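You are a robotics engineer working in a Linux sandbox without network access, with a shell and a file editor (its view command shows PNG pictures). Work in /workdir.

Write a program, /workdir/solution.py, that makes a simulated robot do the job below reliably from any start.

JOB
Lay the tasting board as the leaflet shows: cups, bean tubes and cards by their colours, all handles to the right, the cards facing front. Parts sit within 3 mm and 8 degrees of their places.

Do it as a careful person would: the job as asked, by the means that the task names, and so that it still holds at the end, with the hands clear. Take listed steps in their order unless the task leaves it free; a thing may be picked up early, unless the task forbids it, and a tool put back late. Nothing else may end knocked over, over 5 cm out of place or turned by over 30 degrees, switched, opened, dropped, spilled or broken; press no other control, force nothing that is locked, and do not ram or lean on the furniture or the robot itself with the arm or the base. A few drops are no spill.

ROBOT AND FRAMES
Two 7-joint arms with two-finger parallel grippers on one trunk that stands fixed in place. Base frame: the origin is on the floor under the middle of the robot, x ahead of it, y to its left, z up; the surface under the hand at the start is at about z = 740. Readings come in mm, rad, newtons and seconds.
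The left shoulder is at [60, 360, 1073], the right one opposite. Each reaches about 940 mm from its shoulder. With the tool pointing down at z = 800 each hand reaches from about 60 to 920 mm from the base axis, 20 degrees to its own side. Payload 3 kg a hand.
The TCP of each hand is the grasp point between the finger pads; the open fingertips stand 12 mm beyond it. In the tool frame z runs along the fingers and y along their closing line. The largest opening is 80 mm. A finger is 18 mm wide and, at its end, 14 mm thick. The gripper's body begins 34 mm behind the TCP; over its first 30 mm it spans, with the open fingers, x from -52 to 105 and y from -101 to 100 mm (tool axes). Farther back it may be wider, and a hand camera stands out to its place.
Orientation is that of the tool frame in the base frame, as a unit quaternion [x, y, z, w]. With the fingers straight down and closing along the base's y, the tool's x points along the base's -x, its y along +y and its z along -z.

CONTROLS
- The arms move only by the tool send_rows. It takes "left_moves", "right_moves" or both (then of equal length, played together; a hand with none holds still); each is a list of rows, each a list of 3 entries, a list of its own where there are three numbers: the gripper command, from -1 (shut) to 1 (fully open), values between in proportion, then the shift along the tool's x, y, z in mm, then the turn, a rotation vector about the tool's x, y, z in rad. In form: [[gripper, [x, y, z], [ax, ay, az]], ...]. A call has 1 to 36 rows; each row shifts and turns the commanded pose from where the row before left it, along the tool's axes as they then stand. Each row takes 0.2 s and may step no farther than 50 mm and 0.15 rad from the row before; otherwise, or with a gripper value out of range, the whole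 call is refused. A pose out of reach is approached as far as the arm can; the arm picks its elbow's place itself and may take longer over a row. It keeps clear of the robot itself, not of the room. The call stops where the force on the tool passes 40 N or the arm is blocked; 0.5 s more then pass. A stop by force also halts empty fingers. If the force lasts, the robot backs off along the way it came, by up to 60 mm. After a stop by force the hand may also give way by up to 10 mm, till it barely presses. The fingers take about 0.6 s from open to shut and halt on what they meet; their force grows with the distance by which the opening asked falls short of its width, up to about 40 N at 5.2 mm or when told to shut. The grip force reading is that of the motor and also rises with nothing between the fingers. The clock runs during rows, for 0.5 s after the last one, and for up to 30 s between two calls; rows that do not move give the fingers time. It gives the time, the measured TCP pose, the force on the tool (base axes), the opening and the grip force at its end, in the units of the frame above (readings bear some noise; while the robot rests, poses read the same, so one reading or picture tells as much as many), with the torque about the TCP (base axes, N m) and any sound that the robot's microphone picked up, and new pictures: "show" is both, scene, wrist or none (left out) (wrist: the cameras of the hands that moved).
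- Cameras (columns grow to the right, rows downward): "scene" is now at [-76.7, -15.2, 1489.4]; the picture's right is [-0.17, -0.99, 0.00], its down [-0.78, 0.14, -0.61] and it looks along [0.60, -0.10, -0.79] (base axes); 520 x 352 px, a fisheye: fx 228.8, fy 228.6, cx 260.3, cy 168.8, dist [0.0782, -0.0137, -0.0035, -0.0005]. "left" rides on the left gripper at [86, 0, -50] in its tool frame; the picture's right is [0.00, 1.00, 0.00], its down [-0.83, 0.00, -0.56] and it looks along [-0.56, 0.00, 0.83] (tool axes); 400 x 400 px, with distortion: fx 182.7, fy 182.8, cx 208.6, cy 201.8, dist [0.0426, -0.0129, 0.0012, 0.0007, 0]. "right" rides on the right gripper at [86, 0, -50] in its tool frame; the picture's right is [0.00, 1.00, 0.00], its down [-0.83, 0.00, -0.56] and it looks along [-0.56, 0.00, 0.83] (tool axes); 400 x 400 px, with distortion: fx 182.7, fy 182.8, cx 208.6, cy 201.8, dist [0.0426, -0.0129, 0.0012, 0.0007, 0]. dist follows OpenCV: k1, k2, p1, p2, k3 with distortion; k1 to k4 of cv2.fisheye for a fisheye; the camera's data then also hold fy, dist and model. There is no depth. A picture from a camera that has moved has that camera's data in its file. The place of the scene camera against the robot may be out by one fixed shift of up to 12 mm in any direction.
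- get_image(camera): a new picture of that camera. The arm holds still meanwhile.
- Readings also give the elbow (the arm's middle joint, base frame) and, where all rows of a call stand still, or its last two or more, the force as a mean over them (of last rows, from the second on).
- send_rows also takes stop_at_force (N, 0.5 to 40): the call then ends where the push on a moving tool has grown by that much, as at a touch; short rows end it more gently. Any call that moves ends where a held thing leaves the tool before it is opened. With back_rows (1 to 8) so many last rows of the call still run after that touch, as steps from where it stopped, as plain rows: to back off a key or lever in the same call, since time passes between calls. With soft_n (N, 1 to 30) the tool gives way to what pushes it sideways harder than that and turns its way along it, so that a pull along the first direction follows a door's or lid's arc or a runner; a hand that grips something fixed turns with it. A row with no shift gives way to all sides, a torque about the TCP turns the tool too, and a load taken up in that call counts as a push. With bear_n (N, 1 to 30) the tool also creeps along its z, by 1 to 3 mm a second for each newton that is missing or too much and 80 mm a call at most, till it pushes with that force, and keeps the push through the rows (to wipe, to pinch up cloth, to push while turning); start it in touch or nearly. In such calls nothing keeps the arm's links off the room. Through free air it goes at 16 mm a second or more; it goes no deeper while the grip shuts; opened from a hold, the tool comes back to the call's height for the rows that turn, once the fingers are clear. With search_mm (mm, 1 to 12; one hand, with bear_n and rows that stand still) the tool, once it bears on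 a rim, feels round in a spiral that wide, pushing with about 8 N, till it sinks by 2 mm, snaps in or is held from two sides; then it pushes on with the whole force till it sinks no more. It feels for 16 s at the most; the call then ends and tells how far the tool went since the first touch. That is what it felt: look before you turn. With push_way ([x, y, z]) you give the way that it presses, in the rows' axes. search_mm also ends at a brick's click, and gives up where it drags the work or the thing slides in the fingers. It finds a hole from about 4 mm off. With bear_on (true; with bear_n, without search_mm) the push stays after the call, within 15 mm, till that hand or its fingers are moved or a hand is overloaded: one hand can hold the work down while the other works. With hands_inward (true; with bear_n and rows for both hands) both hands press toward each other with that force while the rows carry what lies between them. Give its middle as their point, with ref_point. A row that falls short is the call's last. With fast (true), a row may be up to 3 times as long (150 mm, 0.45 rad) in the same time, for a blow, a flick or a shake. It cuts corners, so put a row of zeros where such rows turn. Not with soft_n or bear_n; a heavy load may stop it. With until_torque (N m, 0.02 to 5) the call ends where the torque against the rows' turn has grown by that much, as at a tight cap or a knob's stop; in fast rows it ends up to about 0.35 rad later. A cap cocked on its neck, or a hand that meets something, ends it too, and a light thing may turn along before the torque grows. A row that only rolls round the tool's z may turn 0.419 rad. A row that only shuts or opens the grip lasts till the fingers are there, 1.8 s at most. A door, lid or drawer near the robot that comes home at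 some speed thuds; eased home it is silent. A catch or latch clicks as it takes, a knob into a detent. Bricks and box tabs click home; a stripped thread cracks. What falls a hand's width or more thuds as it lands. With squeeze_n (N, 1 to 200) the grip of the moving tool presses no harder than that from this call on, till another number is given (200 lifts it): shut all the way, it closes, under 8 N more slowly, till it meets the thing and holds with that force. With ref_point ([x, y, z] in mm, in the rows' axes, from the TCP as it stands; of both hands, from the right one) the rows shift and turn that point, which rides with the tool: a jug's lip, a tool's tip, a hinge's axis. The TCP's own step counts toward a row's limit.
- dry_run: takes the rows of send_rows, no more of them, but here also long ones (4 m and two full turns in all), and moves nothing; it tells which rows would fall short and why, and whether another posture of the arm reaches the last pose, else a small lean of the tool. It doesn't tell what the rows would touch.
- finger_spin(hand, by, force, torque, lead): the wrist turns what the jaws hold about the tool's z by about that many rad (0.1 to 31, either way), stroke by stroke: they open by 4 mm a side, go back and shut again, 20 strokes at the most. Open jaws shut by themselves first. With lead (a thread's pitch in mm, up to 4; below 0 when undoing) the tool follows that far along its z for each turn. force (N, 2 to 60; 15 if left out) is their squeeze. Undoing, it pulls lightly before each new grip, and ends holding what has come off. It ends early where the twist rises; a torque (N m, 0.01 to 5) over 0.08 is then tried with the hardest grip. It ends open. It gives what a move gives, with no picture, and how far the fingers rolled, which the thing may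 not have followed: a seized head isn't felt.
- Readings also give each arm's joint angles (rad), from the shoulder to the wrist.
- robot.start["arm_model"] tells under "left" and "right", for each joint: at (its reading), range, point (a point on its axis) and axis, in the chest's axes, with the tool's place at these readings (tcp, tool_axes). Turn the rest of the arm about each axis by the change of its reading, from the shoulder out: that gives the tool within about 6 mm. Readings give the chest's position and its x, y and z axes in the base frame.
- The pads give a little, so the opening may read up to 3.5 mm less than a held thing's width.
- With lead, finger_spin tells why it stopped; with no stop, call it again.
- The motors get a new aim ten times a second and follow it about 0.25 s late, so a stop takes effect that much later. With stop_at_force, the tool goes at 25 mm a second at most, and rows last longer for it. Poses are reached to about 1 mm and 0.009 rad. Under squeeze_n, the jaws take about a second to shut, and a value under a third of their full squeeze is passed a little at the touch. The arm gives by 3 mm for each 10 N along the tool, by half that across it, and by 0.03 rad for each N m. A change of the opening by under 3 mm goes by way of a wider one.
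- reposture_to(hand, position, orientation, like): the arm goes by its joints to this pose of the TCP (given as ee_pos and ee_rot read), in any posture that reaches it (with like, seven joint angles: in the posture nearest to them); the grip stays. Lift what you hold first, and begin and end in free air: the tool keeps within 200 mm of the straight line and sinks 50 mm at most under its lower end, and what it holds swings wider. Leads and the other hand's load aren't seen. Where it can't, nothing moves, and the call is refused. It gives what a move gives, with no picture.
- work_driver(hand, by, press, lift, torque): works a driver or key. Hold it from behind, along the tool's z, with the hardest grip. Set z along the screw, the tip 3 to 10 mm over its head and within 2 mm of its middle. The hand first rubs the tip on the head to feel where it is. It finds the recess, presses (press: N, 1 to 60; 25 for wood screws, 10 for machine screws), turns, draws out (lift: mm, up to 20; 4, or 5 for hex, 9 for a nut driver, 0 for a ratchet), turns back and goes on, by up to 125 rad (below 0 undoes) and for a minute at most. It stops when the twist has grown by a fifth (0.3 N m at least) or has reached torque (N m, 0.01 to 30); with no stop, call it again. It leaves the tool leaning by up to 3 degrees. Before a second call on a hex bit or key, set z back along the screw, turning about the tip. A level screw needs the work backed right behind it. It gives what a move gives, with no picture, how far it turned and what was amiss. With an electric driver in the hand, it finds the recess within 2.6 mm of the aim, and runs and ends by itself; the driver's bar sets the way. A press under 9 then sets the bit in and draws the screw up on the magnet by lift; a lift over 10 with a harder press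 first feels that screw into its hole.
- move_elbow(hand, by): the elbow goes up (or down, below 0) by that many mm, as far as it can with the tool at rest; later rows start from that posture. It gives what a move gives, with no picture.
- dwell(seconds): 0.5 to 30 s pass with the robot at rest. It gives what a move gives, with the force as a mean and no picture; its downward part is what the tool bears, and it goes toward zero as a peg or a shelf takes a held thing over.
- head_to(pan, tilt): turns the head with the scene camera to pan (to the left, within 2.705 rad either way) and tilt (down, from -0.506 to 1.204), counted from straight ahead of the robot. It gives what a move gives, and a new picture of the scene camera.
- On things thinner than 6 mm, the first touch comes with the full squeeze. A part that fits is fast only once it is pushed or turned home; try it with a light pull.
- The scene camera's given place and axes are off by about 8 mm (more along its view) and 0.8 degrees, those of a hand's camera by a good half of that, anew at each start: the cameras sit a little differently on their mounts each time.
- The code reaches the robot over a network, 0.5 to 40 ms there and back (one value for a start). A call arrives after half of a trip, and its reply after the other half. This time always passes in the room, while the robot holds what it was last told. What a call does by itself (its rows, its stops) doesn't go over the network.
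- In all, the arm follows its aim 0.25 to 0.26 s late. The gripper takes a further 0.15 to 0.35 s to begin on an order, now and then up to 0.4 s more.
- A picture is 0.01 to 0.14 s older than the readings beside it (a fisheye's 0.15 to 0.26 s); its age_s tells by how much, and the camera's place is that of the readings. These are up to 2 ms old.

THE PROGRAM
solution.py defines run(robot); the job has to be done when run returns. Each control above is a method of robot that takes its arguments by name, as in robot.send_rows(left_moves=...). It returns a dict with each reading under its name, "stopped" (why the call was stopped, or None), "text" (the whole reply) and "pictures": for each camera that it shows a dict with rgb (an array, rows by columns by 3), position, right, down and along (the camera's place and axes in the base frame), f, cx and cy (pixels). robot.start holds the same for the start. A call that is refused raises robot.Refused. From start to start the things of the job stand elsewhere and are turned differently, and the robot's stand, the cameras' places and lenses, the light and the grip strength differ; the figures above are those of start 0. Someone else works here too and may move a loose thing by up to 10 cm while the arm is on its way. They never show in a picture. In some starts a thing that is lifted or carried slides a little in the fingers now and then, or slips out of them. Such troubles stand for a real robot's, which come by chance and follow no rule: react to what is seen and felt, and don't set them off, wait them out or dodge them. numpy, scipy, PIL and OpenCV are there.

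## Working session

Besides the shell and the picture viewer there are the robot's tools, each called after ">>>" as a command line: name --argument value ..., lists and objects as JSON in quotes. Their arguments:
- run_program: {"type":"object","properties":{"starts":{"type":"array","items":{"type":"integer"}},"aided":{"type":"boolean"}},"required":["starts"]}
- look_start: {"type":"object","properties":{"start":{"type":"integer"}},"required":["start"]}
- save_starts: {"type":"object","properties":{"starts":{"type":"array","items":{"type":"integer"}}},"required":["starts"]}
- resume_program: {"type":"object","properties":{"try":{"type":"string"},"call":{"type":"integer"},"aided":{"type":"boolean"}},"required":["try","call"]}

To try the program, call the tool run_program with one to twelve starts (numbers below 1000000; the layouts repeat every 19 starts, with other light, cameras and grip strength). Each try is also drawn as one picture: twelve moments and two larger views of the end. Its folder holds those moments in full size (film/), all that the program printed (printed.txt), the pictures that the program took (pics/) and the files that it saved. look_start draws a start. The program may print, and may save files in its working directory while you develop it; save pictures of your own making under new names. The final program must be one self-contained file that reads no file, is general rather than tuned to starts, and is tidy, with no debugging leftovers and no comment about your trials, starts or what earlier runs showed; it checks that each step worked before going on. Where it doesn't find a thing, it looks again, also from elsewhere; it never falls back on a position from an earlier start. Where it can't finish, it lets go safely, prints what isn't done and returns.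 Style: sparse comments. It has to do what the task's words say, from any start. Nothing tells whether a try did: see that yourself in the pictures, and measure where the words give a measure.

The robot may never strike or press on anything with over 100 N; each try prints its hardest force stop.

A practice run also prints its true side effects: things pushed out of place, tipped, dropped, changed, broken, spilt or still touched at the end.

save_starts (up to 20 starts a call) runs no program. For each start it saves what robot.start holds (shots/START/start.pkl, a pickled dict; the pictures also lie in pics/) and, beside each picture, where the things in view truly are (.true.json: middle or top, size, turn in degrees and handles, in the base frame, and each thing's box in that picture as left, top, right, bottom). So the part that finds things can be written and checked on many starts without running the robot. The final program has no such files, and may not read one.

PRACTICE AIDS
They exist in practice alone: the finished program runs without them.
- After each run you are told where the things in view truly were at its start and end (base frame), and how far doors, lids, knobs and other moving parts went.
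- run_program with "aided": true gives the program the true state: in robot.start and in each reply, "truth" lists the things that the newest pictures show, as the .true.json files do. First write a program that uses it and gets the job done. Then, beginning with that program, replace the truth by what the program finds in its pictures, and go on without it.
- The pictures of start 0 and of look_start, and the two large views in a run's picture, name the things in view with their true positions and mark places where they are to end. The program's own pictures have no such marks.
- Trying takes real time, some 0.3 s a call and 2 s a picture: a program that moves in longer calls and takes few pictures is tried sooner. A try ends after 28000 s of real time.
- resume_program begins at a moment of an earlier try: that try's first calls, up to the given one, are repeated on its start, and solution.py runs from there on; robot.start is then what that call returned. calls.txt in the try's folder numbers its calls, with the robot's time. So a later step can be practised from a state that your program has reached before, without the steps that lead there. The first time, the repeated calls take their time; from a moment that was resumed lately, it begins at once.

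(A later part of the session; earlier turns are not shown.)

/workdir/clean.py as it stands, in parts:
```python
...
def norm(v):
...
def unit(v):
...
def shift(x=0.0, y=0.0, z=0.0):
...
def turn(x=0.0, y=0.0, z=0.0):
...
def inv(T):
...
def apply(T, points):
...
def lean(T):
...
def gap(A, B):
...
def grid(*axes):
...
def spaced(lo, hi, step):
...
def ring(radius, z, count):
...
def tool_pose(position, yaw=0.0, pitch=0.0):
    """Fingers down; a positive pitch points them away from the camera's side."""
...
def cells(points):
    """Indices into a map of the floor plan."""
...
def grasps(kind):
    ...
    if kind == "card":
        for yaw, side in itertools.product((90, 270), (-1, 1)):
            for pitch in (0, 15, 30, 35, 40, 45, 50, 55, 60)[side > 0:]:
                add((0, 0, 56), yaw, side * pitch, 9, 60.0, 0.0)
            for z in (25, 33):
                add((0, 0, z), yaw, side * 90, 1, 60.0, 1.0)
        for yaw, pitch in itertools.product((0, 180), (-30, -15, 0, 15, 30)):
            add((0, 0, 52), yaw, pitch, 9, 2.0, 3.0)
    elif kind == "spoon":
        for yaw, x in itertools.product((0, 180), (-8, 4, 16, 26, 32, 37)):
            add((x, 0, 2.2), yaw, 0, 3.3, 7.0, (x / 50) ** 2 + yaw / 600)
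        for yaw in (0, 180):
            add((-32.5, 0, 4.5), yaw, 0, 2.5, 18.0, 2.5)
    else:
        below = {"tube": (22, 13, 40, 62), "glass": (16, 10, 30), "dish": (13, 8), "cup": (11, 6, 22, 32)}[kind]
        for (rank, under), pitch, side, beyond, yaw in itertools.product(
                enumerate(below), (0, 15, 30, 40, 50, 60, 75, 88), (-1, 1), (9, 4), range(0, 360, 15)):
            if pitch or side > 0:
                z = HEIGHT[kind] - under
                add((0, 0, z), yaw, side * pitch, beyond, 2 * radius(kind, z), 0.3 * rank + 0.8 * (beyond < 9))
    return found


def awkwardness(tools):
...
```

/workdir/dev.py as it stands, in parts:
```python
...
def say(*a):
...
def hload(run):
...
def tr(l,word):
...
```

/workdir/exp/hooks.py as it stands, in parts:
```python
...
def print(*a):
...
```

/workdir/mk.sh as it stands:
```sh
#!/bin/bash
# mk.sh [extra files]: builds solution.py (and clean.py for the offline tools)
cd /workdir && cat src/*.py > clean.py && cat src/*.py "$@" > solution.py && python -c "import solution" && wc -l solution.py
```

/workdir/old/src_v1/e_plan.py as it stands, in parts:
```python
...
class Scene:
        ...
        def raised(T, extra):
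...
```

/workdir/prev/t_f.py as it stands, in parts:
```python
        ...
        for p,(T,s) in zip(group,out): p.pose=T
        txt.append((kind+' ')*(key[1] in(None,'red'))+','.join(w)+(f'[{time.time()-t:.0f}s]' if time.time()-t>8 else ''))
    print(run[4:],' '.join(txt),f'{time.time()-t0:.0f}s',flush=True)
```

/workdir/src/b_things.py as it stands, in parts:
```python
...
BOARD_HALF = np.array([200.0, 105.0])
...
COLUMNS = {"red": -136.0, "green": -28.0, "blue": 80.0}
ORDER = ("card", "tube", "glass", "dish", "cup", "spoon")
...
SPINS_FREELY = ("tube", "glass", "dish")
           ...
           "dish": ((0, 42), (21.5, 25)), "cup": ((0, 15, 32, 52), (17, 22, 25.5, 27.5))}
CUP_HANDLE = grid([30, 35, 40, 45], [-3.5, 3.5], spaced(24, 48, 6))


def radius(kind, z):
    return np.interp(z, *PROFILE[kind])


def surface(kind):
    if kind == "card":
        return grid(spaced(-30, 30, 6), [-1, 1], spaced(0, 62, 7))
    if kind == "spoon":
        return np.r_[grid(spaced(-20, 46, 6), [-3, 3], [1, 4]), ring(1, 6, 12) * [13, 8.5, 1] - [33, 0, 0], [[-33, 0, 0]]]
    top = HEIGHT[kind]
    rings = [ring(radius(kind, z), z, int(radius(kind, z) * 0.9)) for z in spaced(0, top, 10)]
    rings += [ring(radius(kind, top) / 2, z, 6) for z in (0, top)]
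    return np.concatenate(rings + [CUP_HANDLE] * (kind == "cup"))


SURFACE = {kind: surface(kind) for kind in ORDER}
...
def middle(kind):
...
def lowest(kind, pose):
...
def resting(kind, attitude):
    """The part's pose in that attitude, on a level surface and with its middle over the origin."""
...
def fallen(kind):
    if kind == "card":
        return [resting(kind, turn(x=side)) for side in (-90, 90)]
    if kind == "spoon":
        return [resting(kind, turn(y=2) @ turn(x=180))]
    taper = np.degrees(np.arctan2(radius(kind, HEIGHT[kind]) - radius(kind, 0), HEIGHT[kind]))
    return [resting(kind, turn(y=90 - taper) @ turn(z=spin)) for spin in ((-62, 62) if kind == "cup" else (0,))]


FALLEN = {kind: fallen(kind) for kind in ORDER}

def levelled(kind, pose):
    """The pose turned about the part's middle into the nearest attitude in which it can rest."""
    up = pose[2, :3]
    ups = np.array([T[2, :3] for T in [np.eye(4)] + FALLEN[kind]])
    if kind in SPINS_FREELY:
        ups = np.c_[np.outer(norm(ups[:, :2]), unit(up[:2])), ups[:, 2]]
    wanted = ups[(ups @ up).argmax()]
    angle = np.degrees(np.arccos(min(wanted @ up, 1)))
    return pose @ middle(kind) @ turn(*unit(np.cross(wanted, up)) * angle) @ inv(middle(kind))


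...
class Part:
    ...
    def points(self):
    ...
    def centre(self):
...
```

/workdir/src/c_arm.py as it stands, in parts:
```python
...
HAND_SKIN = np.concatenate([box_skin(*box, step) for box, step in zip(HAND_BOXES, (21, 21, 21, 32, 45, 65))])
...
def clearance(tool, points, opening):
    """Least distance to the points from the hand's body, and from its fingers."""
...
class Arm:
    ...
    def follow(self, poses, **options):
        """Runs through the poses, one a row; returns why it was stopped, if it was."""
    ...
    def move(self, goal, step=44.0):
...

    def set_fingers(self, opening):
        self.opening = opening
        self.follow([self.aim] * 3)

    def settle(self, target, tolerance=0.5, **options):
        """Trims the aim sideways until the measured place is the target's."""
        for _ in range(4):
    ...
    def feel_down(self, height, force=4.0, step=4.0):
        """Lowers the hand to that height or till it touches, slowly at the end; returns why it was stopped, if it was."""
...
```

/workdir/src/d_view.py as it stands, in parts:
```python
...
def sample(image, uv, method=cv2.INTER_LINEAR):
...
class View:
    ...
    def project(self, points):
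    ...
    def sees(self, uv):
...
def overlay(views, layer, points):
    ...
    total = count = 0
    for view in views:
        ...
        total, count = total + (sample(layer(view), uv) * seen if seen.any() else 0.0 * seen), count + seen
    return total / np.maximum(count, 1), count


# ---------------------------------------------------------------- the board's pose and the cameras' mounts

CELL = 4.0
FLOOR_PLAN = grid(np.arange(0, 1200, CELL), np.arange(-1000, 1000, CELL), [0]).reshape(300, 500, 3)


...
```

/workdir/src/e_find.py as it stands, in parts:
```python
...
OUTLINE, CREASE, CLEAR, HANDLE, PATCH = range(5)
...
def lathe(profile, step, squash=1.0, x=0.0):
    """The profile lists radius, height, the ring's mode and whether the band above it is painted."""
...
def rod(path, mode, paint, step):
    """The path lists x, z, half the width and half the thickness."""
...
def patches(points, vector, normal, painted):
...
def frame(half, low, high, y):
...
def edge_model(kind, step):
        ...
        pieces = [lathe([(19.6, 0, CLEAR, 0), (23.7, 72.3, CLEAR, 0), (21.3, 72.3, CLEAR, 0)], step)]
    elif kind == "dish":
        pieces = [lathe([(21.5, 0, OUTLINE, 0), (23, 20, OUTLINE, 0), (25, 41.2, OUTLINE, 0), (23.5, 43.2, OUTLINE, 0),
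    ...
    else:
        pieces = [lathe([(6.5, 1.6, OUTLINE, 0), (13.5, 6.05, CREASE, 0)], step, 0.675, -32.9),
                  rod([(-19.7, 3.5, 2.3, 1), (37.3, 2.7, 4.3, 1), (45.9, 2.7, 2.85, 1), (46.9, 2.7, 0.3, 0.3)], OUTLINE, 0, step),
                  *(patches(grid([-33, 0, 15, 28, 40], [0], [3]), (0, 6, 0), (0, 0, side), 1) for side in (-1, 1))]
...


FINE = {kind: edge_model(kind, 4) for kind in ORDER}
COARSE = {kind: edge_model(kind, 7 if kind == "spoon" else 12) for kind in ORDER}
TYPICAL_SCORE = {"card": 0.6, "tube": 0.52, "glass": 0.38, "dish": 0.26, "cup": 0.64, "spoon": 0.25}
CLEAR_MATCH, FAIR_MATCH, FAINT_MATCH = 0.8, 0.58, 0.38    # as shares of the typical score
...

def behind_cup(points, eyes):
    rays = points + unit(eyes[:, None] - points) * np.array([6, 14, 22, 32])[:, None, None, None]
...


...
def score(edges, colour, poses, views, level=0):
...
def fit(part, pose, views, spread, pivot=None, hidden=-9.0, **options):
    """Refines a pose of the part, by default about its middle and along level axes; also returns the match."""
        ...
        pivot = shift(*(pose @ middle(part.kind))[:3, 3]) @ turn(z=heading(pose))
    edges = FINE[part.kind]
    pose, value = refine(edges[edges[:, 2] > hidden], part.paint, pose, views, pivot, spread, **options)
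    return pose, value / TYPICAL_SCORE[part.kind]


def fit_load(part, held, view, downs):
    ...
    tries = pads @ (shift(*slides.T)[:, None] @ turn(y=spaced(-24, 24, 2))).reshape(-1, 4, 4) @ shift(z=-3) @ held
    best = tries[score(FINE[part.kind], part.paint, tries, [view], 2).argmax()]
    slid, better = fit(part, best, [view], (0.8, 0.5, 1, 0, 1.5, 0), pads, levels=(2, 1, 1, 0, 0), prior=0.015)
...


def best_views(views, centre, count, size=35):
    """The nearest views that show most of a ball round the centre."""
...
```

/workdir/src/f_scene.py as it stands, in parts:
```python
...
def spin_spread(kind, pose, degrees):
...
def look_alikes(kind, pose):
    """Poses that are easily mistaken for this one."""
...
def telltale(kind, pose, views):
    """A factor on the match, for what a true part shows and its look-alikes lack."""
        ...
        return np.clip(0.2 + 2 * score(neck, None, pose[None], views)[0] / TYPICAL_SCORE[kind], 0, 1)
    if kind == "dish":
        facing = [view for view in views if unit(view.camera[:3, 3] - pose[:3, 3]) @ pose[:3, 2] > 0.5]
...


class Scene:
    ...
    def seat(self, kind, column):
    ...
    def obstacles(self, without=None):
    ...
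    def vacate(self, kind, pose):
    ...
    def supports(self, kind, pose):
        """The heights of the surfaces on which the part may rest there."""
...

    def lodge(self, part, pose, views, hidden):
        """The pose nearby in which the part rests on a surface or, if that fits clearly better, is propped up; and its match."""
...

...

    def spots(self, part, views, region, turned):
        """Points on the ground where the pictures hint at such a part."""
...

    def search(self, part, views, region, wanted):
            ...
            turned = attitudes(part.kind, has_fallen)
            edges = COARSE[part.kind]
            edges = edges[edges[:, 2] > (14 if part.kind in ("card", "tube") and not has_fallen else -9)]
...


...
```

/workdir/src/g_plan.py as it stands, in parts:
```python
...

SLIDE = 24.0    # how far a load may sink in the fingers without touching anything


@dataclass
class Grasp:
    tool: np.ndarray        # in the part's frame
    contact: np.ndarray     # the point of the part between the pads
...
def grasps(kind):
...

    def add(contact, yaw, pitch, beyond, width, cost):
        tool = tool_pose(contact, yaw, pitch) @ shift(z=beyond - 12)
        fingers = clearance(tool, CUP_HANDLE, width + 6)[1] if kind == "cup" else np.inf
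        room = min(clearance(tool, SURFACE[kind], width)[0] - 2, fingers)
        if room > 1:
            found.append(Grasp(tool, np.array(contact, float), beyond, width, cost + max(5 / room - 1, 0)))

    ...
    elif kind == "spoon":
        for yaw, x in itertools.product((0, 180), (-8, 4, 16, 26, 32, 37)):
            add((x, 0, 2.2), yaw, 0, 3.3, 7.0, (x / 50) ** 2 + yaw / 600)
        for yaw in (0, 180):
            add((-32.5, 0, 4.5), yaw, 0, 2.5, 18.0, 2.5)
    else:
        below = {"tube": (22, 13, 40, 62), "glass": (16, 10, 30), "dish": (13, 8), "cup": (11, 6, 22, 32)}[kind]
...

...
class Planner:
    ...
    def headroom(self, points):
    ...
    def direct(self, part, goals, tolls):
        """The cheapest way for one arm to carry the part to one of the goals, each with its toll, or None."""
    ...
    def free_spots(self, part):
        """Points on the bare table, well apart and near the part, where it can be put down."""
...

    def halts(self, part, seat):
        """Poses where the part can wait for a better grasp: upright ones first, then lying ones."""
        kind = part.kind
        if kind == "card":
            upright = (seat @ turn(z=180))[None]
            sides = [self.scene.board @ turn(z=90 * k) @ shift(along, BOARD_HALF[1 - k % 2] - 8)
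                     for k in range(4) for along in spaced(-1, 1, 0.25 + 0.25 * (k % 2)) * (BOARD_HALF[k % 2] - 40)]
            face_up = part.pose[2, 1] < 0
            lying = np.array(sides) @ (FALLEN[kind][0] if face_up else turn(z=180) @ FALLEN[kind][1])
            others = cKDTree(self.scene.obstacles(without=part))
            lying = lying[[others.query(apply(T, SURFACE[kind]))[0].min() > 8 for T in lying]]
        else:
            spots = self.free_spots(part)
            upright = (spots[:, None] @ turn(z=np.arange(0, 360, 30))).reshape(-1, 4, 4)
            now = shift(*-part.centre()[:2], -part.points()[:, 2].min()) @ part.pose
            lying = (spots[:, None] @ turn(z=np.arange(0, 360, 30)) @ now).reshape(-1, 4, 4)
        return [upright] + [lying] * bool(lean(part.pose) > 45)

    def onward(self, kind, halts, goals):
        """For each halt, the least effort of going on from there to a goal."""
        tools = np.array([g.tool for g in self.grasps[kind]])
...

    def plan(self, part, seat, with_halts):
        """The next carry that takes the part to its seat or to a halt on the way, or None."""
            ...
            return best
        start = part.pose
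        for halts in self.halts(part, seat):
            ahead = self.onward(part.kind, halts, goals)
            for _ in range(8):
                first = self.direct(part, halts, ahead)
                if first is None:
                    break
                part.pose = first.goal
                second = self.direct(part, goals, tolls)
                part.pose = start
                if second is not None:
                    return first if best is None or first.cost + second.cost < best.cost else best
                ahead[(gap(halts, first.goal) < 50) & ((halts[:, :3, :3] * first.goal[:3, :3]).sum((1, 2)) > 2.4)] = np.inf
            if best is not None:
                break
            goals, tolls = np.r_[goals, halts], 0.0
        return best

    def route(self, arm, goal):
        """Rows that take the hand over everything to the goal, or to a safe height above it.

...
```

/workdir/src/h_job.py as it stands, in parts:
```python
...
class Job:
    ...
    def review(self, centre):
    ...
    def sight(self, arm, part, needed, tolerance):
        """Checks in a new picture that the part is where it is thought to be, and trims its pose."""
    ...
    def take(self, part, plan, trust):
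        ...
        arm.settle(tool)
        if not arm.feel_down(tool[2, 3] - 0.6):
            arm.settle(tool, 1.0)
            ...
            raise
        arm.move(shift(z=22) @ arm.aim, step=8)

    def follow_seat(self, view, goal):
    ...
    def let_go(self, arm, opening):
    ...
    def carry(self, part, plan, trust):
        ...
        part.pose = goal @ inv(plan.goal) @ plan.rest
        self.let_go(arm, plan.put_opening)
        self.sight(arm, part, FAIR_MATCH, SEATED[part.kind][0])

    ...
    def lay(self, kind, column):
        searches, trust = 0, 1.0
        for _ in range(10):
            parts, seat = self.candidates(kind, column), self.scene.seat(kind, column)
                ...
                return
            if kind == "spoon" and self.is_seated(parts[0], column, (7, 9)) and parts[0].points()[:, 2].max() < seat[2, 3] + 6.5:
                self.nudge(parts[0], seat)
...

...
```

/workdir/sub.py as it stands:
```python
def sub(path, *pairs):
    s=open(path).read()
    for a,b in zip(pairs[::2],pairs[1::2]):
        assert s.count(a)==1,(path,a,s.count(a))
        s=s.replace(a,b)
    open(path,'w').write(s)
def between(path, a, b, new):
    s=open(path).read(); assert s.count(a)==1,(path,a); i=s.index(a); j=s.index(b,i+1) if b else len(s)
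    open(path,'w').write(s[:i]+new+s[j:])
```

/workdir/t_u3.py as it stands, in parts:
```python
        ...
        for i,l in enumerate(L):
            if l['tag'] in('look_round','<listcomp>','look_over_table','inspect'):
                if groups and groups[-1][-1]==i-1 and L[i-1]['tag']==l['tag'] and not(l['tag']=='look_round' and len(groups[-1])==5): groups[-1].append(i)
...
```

```bash
cd /workdir && export OMP_NUM_THREADS=1 && python - <<'E'
from sub import *
between('src/f_scene.py',"    def lodge(self","    def spots(self",'''    def rests(self, kind, pose):
        """The poses near this one in which the part rests on a surface, each with how far it had to be raised."""
        for side in (pose, pose @ TURNED_OVER)[:1 + (kind == "spoon")]:
            flat = levelled(kind, side)
            rises = self.supports(kind, flat) - lowest(kind, flat)
            yield from ((shift(z=rise) @ flat, abs(rise)) for rise in rises if abs(rise) < max(10, np.abs(rises).min() + 1))

    def measure(self, part, pose, views):
        """The pose near a rough one that several views agree on, and its match."""
        kind, hidden = part.kind, self.hidden(part.kind, pose)
        views = best_views(views, (pose @ middle(kind))[:3, 3], 6)
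        if len(views) < 3:
            return pose, 0.0
        spin = spin_spread(kind, levelled(kind, pose), 6)
        pose, match = fit(part, pose, views, (3, 3, 2, 0, 0, spin), hidden=hidden, levels=(2, 1, 1, 1, 0), count=100)
        if match < 0.6 * FAINT_MATCH:
            return pose, match
        variants = look_alikes(kind, pose)
        pose = variants[score(FINE[kind], part.paint, variants, views, 0 if kind == "spoon" else 1).argmax()]
        if kind == "cup":
            variants = pose @ turn(z=np.arange(0, 360, 4))
            pose = variants[score(FINE[kind][FINE[kind][:, 12] == HANDLE], part.paint, variants, views, 1).argmax()]

        def rated(start, spread, pivot=None, **options):
            found, value = fit(part, start, views, spread, pivot, hidden, **options)
            return value * telltale(kind, found, views), found

        stands = kind == "spoon" or lean(levelled(kind, pose)) < 30
        play = 3 * (kind == "card" and stands)
        match, rest = max((rated(T, (1.2 + rise / 3,) * 2 + (0, play, 0, spin / 2), levels=(2, 1, 1, 0, 0, 0), count=100)
                           for T, rise in self.rests(kind, pose)), key=first)
        if kind == "spoon" and rest[2, 2] * pose[2, 2] < 0:
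            pose = pose @ TURNED_OVER
        spread = (3, 3, 3, 0 if kind == "spoon" else 8, 8, 0 if kind in SPINS_FREELY else 4)
        better, propped = rated(pose, spread, pose @ middle(kind), levels=(2, 2, 1, 1, 1, 0, 0, 0))
        if better > match + (0.25 if stands else 0.1) and lowest(kind, propped) > self.supports(kind, propped).min() - 2:
            return propped, better
        return rest, match

''')
sub('src/f_scene.py',"key=first)","key=lambda result: result[0])",
'''    if kind == "spoon":
        # One spoon's bowl and the next one's handle look like a spoon, but for the neck.
        neck =''','''    if kind == "spoon":
        # The bowl's gleam seems to float on its hollow side, which tells which way up it lies.
        if agreement(views, apply(pose, BOWL + (0, 0, 7))) < agreement(views, apply(pose, BOWL - (0, 0, 1))):
            return 0.3
        if lean(pose) > 90:
            return 1.3      # the back of the bowl mirrors the ground, which fades its outline
        # One spoon's bowl and the next one's handle look like a spoon, but for the neck.
        neck =''')
sub('src/b_things.py',"""def radius(kind, z):""","""def radius(kind, z):""",
"""spaced(24, 48, 6))
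""","""spaced(24, 48, 6))
BOWL = np.concatenate([ring(r, 0, round(50 * r)) for r in spaced(0.1, 0.8, 0.1)]) * [13.5, 9, 0] - [33, 0, 0]
TURNED_OVER = shift(z=6) @ turn(x=180)      # a spoon, about its length
""")
sub('src/d_view.py',"""    return total / np.maximum(count, 1), count
""",'''    return total / np.maximum(count, 1), count


def agreement(views, points):
    """How alike the views show the bright spots among these points."""
    lights = [sample(view.rgb, uv).mean(1) ** 2 for view in views for uv in [view.project(points)] if view.sees(uv).all()]
    return norm(sum((unit(light - light.mean()) for light in lights), np.zeros(len(points)))) / max(len(lights), 1)
''')
E
./mk.sh && cat > t_u.py <<'E'
from dev import *
for run in sys.argv[1:]:
    run=run.replace('runs/','')
    L,arms,sc=hload(run); groups=[]; 
    for i,l in enumerate(L):
        if l['tag'] in('look_round','<listcomp>','look_over_table','inspect'):
            if groups and groups[-1][-1]==i-1 and L[i-1]['tag']==l['tag'] and not(l['tag']=='look_round' and len(groups[-1])==5): groups[-1].append(i)
            else: groups.append([i])
    out=[]
    for g in groups[:14]:
        ts={}
        for i in g:
            for t in tr(L[i],'spoon'): ts[tuple(t[1])]=t
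        for t in list(ts.values())[:3]:
            T=shift(*t[1])@turn(z=t[2])@shift(z=-2.5)
            if len(best_views([L[i]['view'] for i in g],T[:3,3],6))<3: continue
            pose,m=sc.measure(Part('spoon'),T,[L[i]['view'] for i in g]); d=norm(Part('spoon',pose=pose).centre()-t[1])
            out.append(('F' if t[3]>90 else 'u')+f"{int(t[1][2]-740)}:{int(m*100)}"+(f"d{d:.1f}" if d>2 else '')+(f"l{lean(pose):.0f}" if 1<lean(pose)<177 else '')+('' if (lean(pose)>90)==(t[3]>90) else '!!'))
    print(run,*out[:34])
E
python t_u.py 026_start30 026_start25 029_start30 026_start27 > o1.txt & python t_u.py 026_start33 026_start32 026_start35 020_start19 020_start24 025_start40 025_start29 020_start21; wait; cat o1.txt
```

```text
1677 solution.py
026_start33 u19:99 u19:92 u19:89 u25:146 u24:154 u24:141 u24:163 u24:140
026_start32 u19:108 u19:93 u19:121 u24:39 u24:166 u24:165 u24:175 u24:175 u24:183 u24:159d3.3l176!! u24:169 u24:153 u24:162d3.2l177!! u24:168 u24:160
026_start35 u19:133 u19:135 u19:120 u24:151 u24:119 u24:156
020_start19 u19:103 u19:105 u19:110 u24:152 u24:132 u24:152
020_start24 u19:90 u19:81 u19:92 u24:175 u27:193l6 u24:180 u24:135 u24:170 u24:99
025_start40 u19:111 u19:128 u19:109 u24:131 u24:145 u24:137
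025_start29 u19:110 u19:104 u19:102 u24:148 u24:167 u24:146 u24:170 u24:139 u24:159 u24:143 u24:164 u24:165 u24:0 u24:167
020_start21 u19:110 u19:111 u19:111 u24:142 u24:164 u24:150
026_start30 u19:101 u19:96 u19:105 u19:97 u19:142 F10:103d11.7 F10:142 F10:109d2.1 F10:120 u24:154 u24:166 F23:110d7.4 u24:159 u24:164 F23:98d7.2 u24:167 u24:162 F23:84d6.5 u24:199 u24:193 F23:83d2.3 u24:177 F23:56d4.2 u24:151 u24:164 F23:77d6.6
026_start25 u19:111 u19:109 u19:137 u19:120 u19:117 F10:90d11.3 F10:86d4.3 u19:154 u19:159 F10:65d6.7!! F10:78d10.2 F10:83d10.6 F10:75d9.9 F10:117d7.2l177 u24:158 u24:179
029_start30 u3:118 u3:74 u7:113d4.6!! u7:59d4.7!! u6:112d5.6!!
026_start27 u19:134 u19:129 u19:114 u24:173 u24:172 u24:182 u24:174 u24:203 u24:179 u24:183 u24:169 u24:197 u24:111 u24:175 u24:146
```

```bash
cd /workdir && export OMP_NUM_THREADS=1 && python - <<'E'
from sub import *
sub('src/f_scene.py','''        if agreement(views, apply(pose, BOWL + (0, 0, 7))) < agreement(views, apply(pose, BOWL - (0, 0, 1))):
            return 0.3
        if lean(pose) > 90:
''','''        is_over = lean(pose) > 90
        below, above = (max(agreement(views, apply(pose @ TURNED_OVER if is_over else pose, BOWL + (0, 0, z))) for z in heights)
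                        for heights in ((-2, 0, 2), (6, 8, 10)))
        if (below > above) != is_over:
            return 0.3
        if is_over:
''')
E
./mk.sh; cat > t_u4.py <<'E'
from dev import *
import clean
old=clean.telltale; oldfit=clean.fit
def tt(kind,pose,views):
    r=old(kind,pose,views); say('   ',pose[:3,3],lean(pose),'fit',V[-1]*100,'tell',r*100,'n',len(views)); return r
V=[]
def f(*a,**k):
    r=oldfit(*a,**k); V.append(r[1]); return r
clean.telltale=tt; clean.fit=f
for run,g in (('026_start30',range(112,117)),('026_start30',range(139,144)),('026_start25',range(121,126)),('026_start25',range(146,166))):
    L,arms,sc=hload(run); t=[t for i in g for t in tr(L[i],'spoon') if t[3]>90][0]; print(t)
    T=shift(*t[1])@turn(z=t[2])@shift(z=-2.5)
    pose,m=sc.measure(Part('spoon'),T,[L[i]['view'] for i in g]); say(m,Part('spoon',pose=pose).centre())
E
python t_u4.py
```

```text
1680 solution.py
('tasting spoon', [691.0, -409.0, 750.0], 30.0, 178)
    [692.4, -406.9, 740.6] 0.0 fit 45.5 tell 67.5 n 5
    [687.5, -410.9, 748.6] 0.0 fit 65.0 tell 30.0 n 5
    [684.5, -409.2, 756.6] 0.0 fit 52.6 tell 30.0 n 5
    [694.5, -410.6, 746.2] 178.0 fit 54.8 tell 30.0 n 5
    [689.1, -410.3, 754.2] 178.0 fit 78.0 tell 130.0 n 5
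    [684.4, -410.3, 762.2] 178.0 fit 79.8 tell 130.0 n 5
    [688.4, -410.4, 755.1] 177.1 fit 98.4 tell 130.0 n 5
1.0 [684.3, -410.4, 759.5]
('tasting spoon', [575.0, -176.0, 763.0], -90.0, 178)
    [573.5, -170.5, 762.1] 0.0 fit 75.4 tell 30.0 n 5
    [573.6, -169.1, 767.7] 178.0 fit 85.1 tell 130.0 n 5
    [573.1, -169.3, 770.0] 178.9 fit 101.3 tell 130.0 n 5
1.1 [573.6, -169.0, 765.0]
('tasting spoon', [517.0, -352.0, 750.0], -10.0, 178)
    [512.2, -352.2, 740.7] 0.0 fit 48.2 tell 100.0 n 5
    [511.7, -351.4, 748.7] 0.0 fit 72.5 tell 30.0 n 5
    [513.4, -347.7, 756.7] 0.0 fit 46.2 tell 30.0 n 5
    [512.9, -357.1, 746.4] 178.0 fit 46.4 tell 30.0 n 5
    [512.9, -352.2, 754.4] 178.0 fit 68.1 tell 130.0 n 5
    [511.9, -349.1, 762.4] 178.0 fit 69.4 tell 130.0 n 5
    [513.0, -351.9, 753.8] 172.5 fit 86.2 tell 30.0 n 5
0.9 [511.8, -349.1, 759.6]
('tasting spoon', [517.0, -353.0, 750.0], -10.0, 178)
    [515.9, -354.1, 740.7] 0.0 fit 66.7 tell 97.9 n 4
    [514.1, -351.4, 748.7] 0.0 fit 50.7 tell 30.0 n 4
    [517.1, -351.8, 756.7] 0.0 fit 15.8 tell 30.0 n 4
    [514.2, -353.7, 746.4] 178.0 fit 42.1 tell 30.0 n 4
    [513.9, -351.1, 754.4] 178.0 fit 46.1 tell 130.0 n 4
    [515.7, -346.4, 762.4] 178.0 fit 33.6 tell 130.0 n 4
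    [516.9, -352.2, 750.0] 6.6 fit 74.5 tell 100.0 n 4
0.7 [515.9, -354.1, 743.5]
```

```bash
cd /workdir && export OMP_NUM_THREADS=1 && cat > t_u5.py <<'E'
from dev import *
S=[]
for run,gs in (('026_start30',[range(112,117),range(117,122),range(130,135),range(139,144),range(144,149),range(149,154)]),('026_start25',[range(121,126),range(126,131),range(166,171),range(177,182),range(146,166)])):
    L,arms,sc=hload(run)
    for g in gs:
        t=[t for i in g for t in tr(L[i],'spoon') if t[3]>90][0]
        ground=min((748,761.5),key=lambda g:abs(t[1][2]-2.4-g))+sc.table-740
        S.append((shift(t[1][0],t[1][1],ground)@turn(z=t[2]),best_views([L[i]['view'] for i in g],np.array(t[1]),6)))
N=shift(*grid([-1.5,0,1.5],[-1,-.5,0,.5,1]).T)[:,None]@turn(z=np.array([-.7,0,.7])); N=N.reshape(-1,4,4)
def bowl(p):
    r,z,x,sq,r2,z2=p; return lathe([(r,z,OUTLINE,0),(r2,z2,OUTLINE,0)],4,sq,x).astype(np.float32)
def handle(p):
    z0,z1,w0,w1,t,xe=p; return rod([(-19.7,z0,w0,t),(37.3,z1,w1,t),(xe-1,z1,2.85,t),(xe,z1,.3,.3)],OUTLINE,0,4).astype(np.float32)
def val(E): return np.array([score(E,None,T@N,v).max() for T,v in S])/0.25
for make,p,steps in ((bowl,[13.5,0.5,-32.9,.675,6.5,5],[.5,.7,.5,.03,1,.7]),(handle,[1.9,1.3,2.3,4.3,1,46.9],[.6,.6,.3,.3,.3,.7])):
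    p=np.array(p,float); best=val(make(p)).mean(); say('start',best*100,(val(make(p))*100).round())
    for it in range(5):
        for k,s in enumerate(steps):
            for d in (s,-s):
                q=p.copy(); q[k]+=d; v=val(make(q)).mean()
                if v>best: p,best=q,v; break
    print(p.round(2)); say(best*100,(val(make(p))*100).round())
E
time python t_u5.py
```

```text
start 54.9 [59.0, 97.0, 78.0, 33.0, 16.0, 32.0, 34.0, 58.0, 65.0, 68.0, 63.0]
[ 11.     1.2  -34.4    0.52   5.5    6.4 ]
123.6 [122.0, 103.0, 99.0, 134.0, 136.0, 134.0, 144.0, 150.0, 129.0, 115.0, 93.0]
start 110.2 [100.0, 123.0, 86.0, 171.0, 161.0, 162.0, 120.0, 129.0, 92.0, 106.0, -39.0]
[ 4.9  4.3  1.7  4.   1.  46.2]
176.6 [161.0, 183.0, 152.0, 216.0, 209.0, 214.0, 178.0, 173.0, 151.0, 159.0, 148.0]
real	0m4.669s
user	0m3.688s
sys	0m0.947s
```

```bash
cd /workdir && export OMP_NUM_THREADS=1 && python - <<'E'
from sub import *
sub('src/b_things.py',"return [resting(kind, turn(y=2) @ turn(x=180))]","return [TURNED_OVER]")
between('src/e_find.py',"    else:\n        pieces = [lathe([(6.5","TYPICAL_SCORE =",'''    elif kind == "spoon":
        pieces = [lathe([(6.5, 1.6, OUTLINE, 0), (13.5, 6.05, CREASE, 0)], step, 0.675, -32.9),
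                  rod([(-19.7, 3.5, 2.3, 1), (37.3, 2.7, 4.3, 1), (45.9, 2.7, 2.85, 1), (46.9, 2.7, 0.3, 0.3)], OUTLINE, 0, step),
                  patches(grid([-33, 0, 15, 28, 40], [0], [3]), (0, 6, 0), (0, 0, 1), 1)]
    else:
        # A spoon's back looks narrower, for its sides mirror the ground.
        pieces = [lathe([(5.5, -0.4, OUTLINE, 0), (11.2, 4.8, OUTLINE, 0)], step, 0.53, -34),
                  rod([(-19.7, 1.1, 1.7, 1), (37.3, 1.7, 4, 1), (45.6, 1.7, 2.85, 1), (46.6, 1.7, 0.3, 0.3)], OUTLINE, 0, step),
                  patches(grid([-33, 0, 15, 28, 40], [0], [1]), (0, 6, 0), (0, 0, -1), 1)]
    return np.concatenate(pieces).astype(np.float32)


FINE = {kind: edge_model(kind, 4) for kind in ORDER + ("spoon's back",)}
COARSE = {kind: edge_model(kind, 7 if "spoon" in kind else 12) for kind in FINE}
''')
sub('src/e_find.py',"""def behind_cup(""","""def edges_of(kind, pose, models=FINE):
    return models["spoon's back" if is_face_down(kind, pose) else kind]


def behind_cup(""",
"    edges = FINE[part.kind]\n","    edges = edges_of(part.kind, pose)\n",
"score(FINE[part.kind], part.paint, tries","score(edges_of(part.kind, pose), part.paint, tries")
sub('src/b_things.py',"""def levelled(""","""def is_face_down(kind, pose):
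    return kind == "spoon" and pose[2, 2] < 0


def levelled(""")
sub('src/f_scene.py',"score(FINE[kind], part.paint, variants, views, 0 if","score(edges_of(kind, pose), part.paint, variants, views, 0 if",
"edges = COARSE[part.kind]","edges = edges_of(part.kind, turned[0], COARSE)",
"""        if kind == "spoon" and rest[2, 2] * pose[2, 2] < 0:""","""        if is_face_down(kind, rest) != is_face_down(kind, pose):""")
between('src/f_scene.py',"        is_over = lean(pose) > 90","    if kind == \"dish\":",'''        level = pose @ TURNED_OVER if is_face_down(kind, pose) else pose
        below, above = (max(agreement(views, apply(level, BOWL + (0, 0, z))) for z in heights) for heights in ((-2, 0, 2), (6, 8, 10)))
        # One spoon's bowl and the next one's handle look like a spoon, but for the neck.
        edges = edges_of(kind, pose)
        neck = score(edges[np.abs(edges[:, 0] + 4) < 15.5], None, pose[None], views)[0] / TYPICAL_SCORE[kind]
        return np.clip(0.2 + 2 * neck, 0, 1) * (1 if (below > above) == is_face_down(kind, pose) else 0.3)
''')
E
./mk.sh; python t_u.py 026_start30 026_start25 029_start30 026_start27 > o1.txt & python t_u.py 026_start33 026_start32 026_start35 020_start19 020_start24 025_start40 025_start29 020_start21; wait; cat o1.txt
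```

```text
1689 solution.py
026_start33 u19:99 u19:92 u19:89 u25:146 u24:154 u24:141 u24:163 u24:140
026_start32 u19:108 u19:93 u19:121 u24:130 u24:166 u24:165 u24:175 u24:175 u24:183 u24:37 u24:169 u24:153 u24:38 u24:168 u24:160
026_start35 u19:133 u19:135 u19:120 u24:151 u24:119 u24:156
020_start19 u19:103 u19:105 u19:110 u24:152 u24:132 u24:152
020_start24 u19:90 u19:81 u19:92 u24:175 u27:193l6 u24:180 u24:135 u24:170 u24:99
025_start40 u19:111 u19:128 u19:109 u24:131 u24:145 u24:137
025_start29 u19:110 u19:104 u19:102 u24:148 u24:167 u24:146 u24:170 u24:139 u24:159 u24:143 u24:164 u24:165 u24:0 u24:167
020_start21 u19:110 u19:111 u19:111 u24:142 u24:164 u24:150
026_start30 u19:101 u19:96 u19:105 u19:97 u19:142 F10:110d2.3 F10:131d2.9 F10:115d3.0 F10:120d2.6 u24:154 u24:166 F23:149d2.2 u24:159 u24:164 F23:149d2.8 u24:167 u24:162 F23:136d2.8 u24:199 u24:193 F23:162d2.7 u24:177 F23:151d2.2 u24:151 u24:164 F23:99d2.9
026_start25 u19:111 u19:109 u19:137 u19:120 u19:117 F10:142d2.0 F10:133d2.1 u19:154 u19:159 F10:108d2.4 F10:126d2.3 F10:122d2.3 F10:130d2.3 F10:105d2.4 u24:158 u24:179
029_start30 u3:118 u3:74 u7:18d3.9!! u7:25d5.0 u6:84d3.4!!
026_start27 u19:134 u19:129 u19:114 u24:173 u24:172 u24:182 u24:174 u24:203 u24:179 u24:183 u24:169 u24:197 u24:111 u24:175 u24:146
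```

```bash
cd /workdir && export OMP_NUM_THREADS=1 && python - <<'E'
from sub import *
between('src/f_scene.py',"        # The bowl's gleam seems","    if kind == \"dish\":",'''        # The gleam of a bowl seems to float on its hollow side.
        if is_face_down(kind, pose):
            low, high = (max(agreement(views, apply(pose, BOWL + (0, 0, z))) for z in levels) for levels in ((4, 6, 8), (0, -2, -4)))
            if high > low:
                return 0.3
        # One spoon's bowl and the next one's handle look like a spoon, but for the neck.
        edges = edges_of(kind, pose)
        neck = edges[np.abs(edges[:, 0] + 4) < 15.5]
        return np.clip(0.2 + 2 * score(neck, None, pose[None], views)[0] / TYPICAL_SCORE[kind], 0, 1)
''')
# planning
sub('src/g_plan.py','''SLIDE = 24.0    # how far a load may sink in the fingers without touching anything
''','''SLIDE = 24.0    # how far a load may sink in the fingers without touching anything

# To be turned face up, a spoon is stood on its tip and its top is drawn back and down; both in its final frame.
ON_TIP = shift(-56) @ turn(y=-93) @ shift(46.4, 0, -6)
SWIVEL = np.array([(74 * np.sin(a) + 27 * a, 0, 74 * np.cos(a) - 74) for a in np.radians(spaced(0, 42, 3.5))])
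''',
'''    def add(contact, yaw, pitch, beyond, width, cost):
        tool = tool_pose(contact, yaw, pitch) @ shift(z=beyond - 12)
''','''    def add(contact, yaw, pitch, beyond, width, cost, side=np.eye(4)):
        tool = side @ tool_pose(contact, yaw, pitch) @ shift(z=beyond - 12)
        contact = apply(side, np.array([contact]))[0]
''',
"np.array(contact, float), beyond","contact, beyond",
'''        for yaw, x in itertools.product((0, 180), (-8, 4, 16, 26, 32, 37)):
            add((x, 0, 2.2), yaw, 0, 3.3, 7.0, (x / 50) ** 2 + yaw / 600)
        for yaw in (0, 180):
            add((-32.5, 0, 4.5), yaw, 0, 2.5, 18.0, 2.5)
''','''        for yaw, side in itertools.product((0, 180), (np.eye(4), TURNED_OVER)):
            for x in (-8, 4, 16, 26, 32, 37):
                add((x, 0, 2.2), yaw, 0, 3.3, 7.0, (x / 50) ** 2 + yaw / 600, side)
            add((-32.5, 0, 4.5), yaw, 0, 2.5 if side[2, 2] > 0 else 5.6, 18.0, 2.5, side)
        add((21, 0, 6.3), 180, 25, 3.3, 7.0, 1.0, TURNED_OVER)
''')
between('src/g_plan.py',"    def halts(self","    def onward(",'''    def halts(self, part, seat):
        """Poses where the part can wait for a better grasp, upright and then lying, and how it is let go to get there."""
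        kind, others, release = part.kind, self.scene.obstacles(without=part), np.eye(4)
        if kind == "card":
            upright = (seat @ turn(z=180))[None]
            sides = [self.scene.board @ turn(z=90 * k) @ shift(along, BOARD_HALF[1 - k % 2] - 8)
                     for k in range(4) for along in spaced(-1, 1, 0.25 + 0.25 * (k % 2)) * (BOARD_HALF[k % 2] - 40)]
            face_up = part.pose[2, 1] < 0
            lying = np.array(sides) @ (FALLEN[kind][0] if face_up else turn(z=180) @ FALLEN[kind][1])
            lying = lying[cKDTree(others).query(apply(lying, SURFACE[kind]))[0].min(1) > 8]
        else:
            upright = (self.free_spots(part)[:, None] @ turn(z=np.arange(0, 360, 30))).reshape(-1, 4, 4)
            lying = upright @ shift(*-part.centre()[:2], -part.points()[:, 2].min()) @ part.pose
        if is_face_down(kind, part.pose):
            release = ON_TIP
            ends = upright @ shift(*SWIVEL[-1]) @ ON_TIP @ self.grasps[kind][-1].tool
            upright = upright[[min(*clearance(T, others, 20), self.headroom(apply(T, HAND_SKIN)).min()) > 8 for T in ends]]
        return [(upright, release)] + [(lying, np.eye(4))] * bool(lean(part.pose) > 45)

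''')
between('src/g_plan.py',"        start = part.pose\n","    def route(",'''        start = part.pose
        for halts, release in self.halts(part, seat):
            ahead = self.onward(part.kind, halts, goals)
            for _ in range(8):
                first = self.direct(part, halts @ release, ahead)
                if first is None:
                    break
                part.pose = first.rest = first.goal @ inv(release)
                second = self.direct(part, goals, tolls)
                part.pose = start
                if second is not None:
                    return first if best is None or first.cost + second.cost < best.cost else best
                ahead[(gap(halts, first.rest) < 50) & ((halts[:, :3, :3] * first.rest[:3, :3]).sum((1, 2)) > 2.4)] = np.inf
            if best is not None:
                break
            goals, tolls = np.r_[goals, halts @ release], 0.0
        return best

''')
sub('src/c_arm.py','''    def set_fingers(self, opening):
        self.opening = opening
        self.follow([self.aim] * 3)
''','''    def set_fingers(self, opening):
        self.opening = opening
        for _ in range(3):
            if not self.follow([self.aim] * 3):
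                return
''')
sub('src/h_job.py',"arm.feel_down(tool[2, 3] - 0.6)",'arm.feel_down(tool[2, 3] - (1.8 if is_face_down(part.kind, part.pose) else 0.6))',
'''        arm.move(shift(z=22) @ arm.aim, step=8)
''','''        self.scene.vacate(part.kind, part.pose)
        arm.move(shift(z=22) @ arm.aim, step=8)
''',
'''        self.let_go(arm, plan.put_opening)
        self.sight(''','''        if lean(inv(goal) @ part.pose) > 45:
            arm.follow(list(part.pose @ shift(*SWIVEL.T) @ inv(part.pose) @ arm.aim), squeeze_n=8)
            self.let_go(arm, plan.put_opening)
            arm.follow([arm.aim], squeeze_n=200)
            return self.review(part.centre())
        self.let_go(arm, plan.put_opening)
        self.sight(''',
"seat[2, 3] + 6.5","seat[2, 3] + 7.5","for _ in range(10):","for _ in range(14):")
E
./mk.sh; cat > t_p.py <<'E'
# offline planner test: t_p.py run kind n  -> random fallen poses, follows the chain of plans
from dev import *
run,kind,n=sys.argv[1],sys.argv[2],int(sys.argv[3]); rng=np.random.default_rng(int(sys.argv[4]) if len(sys.argv)>4 else 0)
L,arms,sc=hload(run); l=[l for l in L if l['tag']=='take'][0]; sc.board=l['board']
for p,(k,c,T) in zip(sc.parts,l['parts']): p.pose=T
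for k in ORDER[:ORDER.index(kind)]:
    for p,c in zip([p for p in sc.parts if p.kind==k],['blue'] if k=='dish' else COLUMNS): sc.vacate(k,p.pose); p.pose=sc.seat(k,c)
pl=Planner(sc,list(arms.values())); group=[p for p in sc.parts if p.kind==kind]; origins=[p.pose for p in group]; H=list(sc.holders)
for it in range(n):
    j=rng.integers(len(group)); sc.holders=list(H); cols=['blue'] if kind=='dish' else list(COLUMNS)
    for i,(p,c) in enumerate(zip(group,cols)):
        p.pose=sc.seat(kind,c) if i<j else origins[i]
        if i<=j: sc.vacate(kind,origins[i])
    part=group[j]; seat=sc.seat(kind,cols[j]); others=cKDTree(sc.obstacles(without=part))
    while True:
        xy=origins[j][:2,3]+(seat-origins[j])[:2,3]*rng.random()+rng.normal(0,35,2); c=np.r_[xy,0]
        T=shift(*xy)@turn(z=rng.random()*360)@FALLEN[kind][rng.integers(len(FALLEN[kind]))]
        pts=apply(T,SURFACE[kind]); g=pts[:,2]-sc.table-pl.headroom(pts); T=shift(z=sc.table+g.max())@T
        if g.min()==g.max() and sc.inside[cells(c)]>25 and others.query(apply(T,SURFACE[kind]))[0].min()>3: break
    part.pose=T; out=[]; t=time.time()
    for step in range(4):
        p=pl.plan(part,seat,True)
        if p is None: out.append('NONE'); break
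        done=gap(p.rest,seat)<1 and lean(p.rest)<10
        out.append(f"{p.arm.name[0]}{p.cost:.0f}:{180-lean(part.pose@p.grasp.tool):.0f}>{180-lean(p.goal@p.grasp.tool):.0f}"+('' if done else f" lean{lean(p.rest):.0f}@{p.rest[:2,3].round().astype(int).tolist()}"))
        part.pose=p.rest
        if done: break
    print(j,T[:3,3].round().astype(int).tolist(),*out,f'{time.time()-t:.0f}s',flush=True)
E
python t_p.py 026_start30 spoon 8 > o1.txt & python t_p.py 026_start27 spoon 8; wait; cat o1.txt
```

```text
1706 solution.py
2 [409, -365, 754] r4:0>0 lean180@[432, -540] r4:25>62 lean0@[432, -540] r3:0>6 0s
1 [463, -187, 770] NONE 0s
0 [518, -196, 770] r7:25>62 lean0@[336, -120] l3:0>6 0s
0 [543, -346, 754] r3:0>0 lean180@[716, -416] r9:25>62 lean0@[716, -484] r4:0>6 0s
2 [441, -181, 770] r4:25>62 lean0@[336, -132] r2:0>6 0s
0 [520, -138, 770] NONE 0s
0 [619, -369, 754] r4:25>62 lean0@[716, -488] r4:0>6 0s
2 [401, -520, 746] r10:25>62 lean0@[404, -540] r3:0>6 0s
2 [552, -405, 755] r3:0>0 lean180@[508, -576] r4:25>62 lean0@[508, -576] r3:0>6 0s
1 [616, -227, 771] NONE 0s
0 [625, -132, 771] NONE 0s
0 [672, -239, 771] NONE 0s
0 [738, -396, 755] NONE 0s
2 [606, -218, 771] r4:25>62 lean0@[508, -156] r2:0>6 0s
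0 [640, -321, 755] r6:25>62 lean0@[504, -216] r3:0>6 0s
1 [669, -475, 755] r5:25>62 lean0@[644, -580] r4:0>6 0s
```

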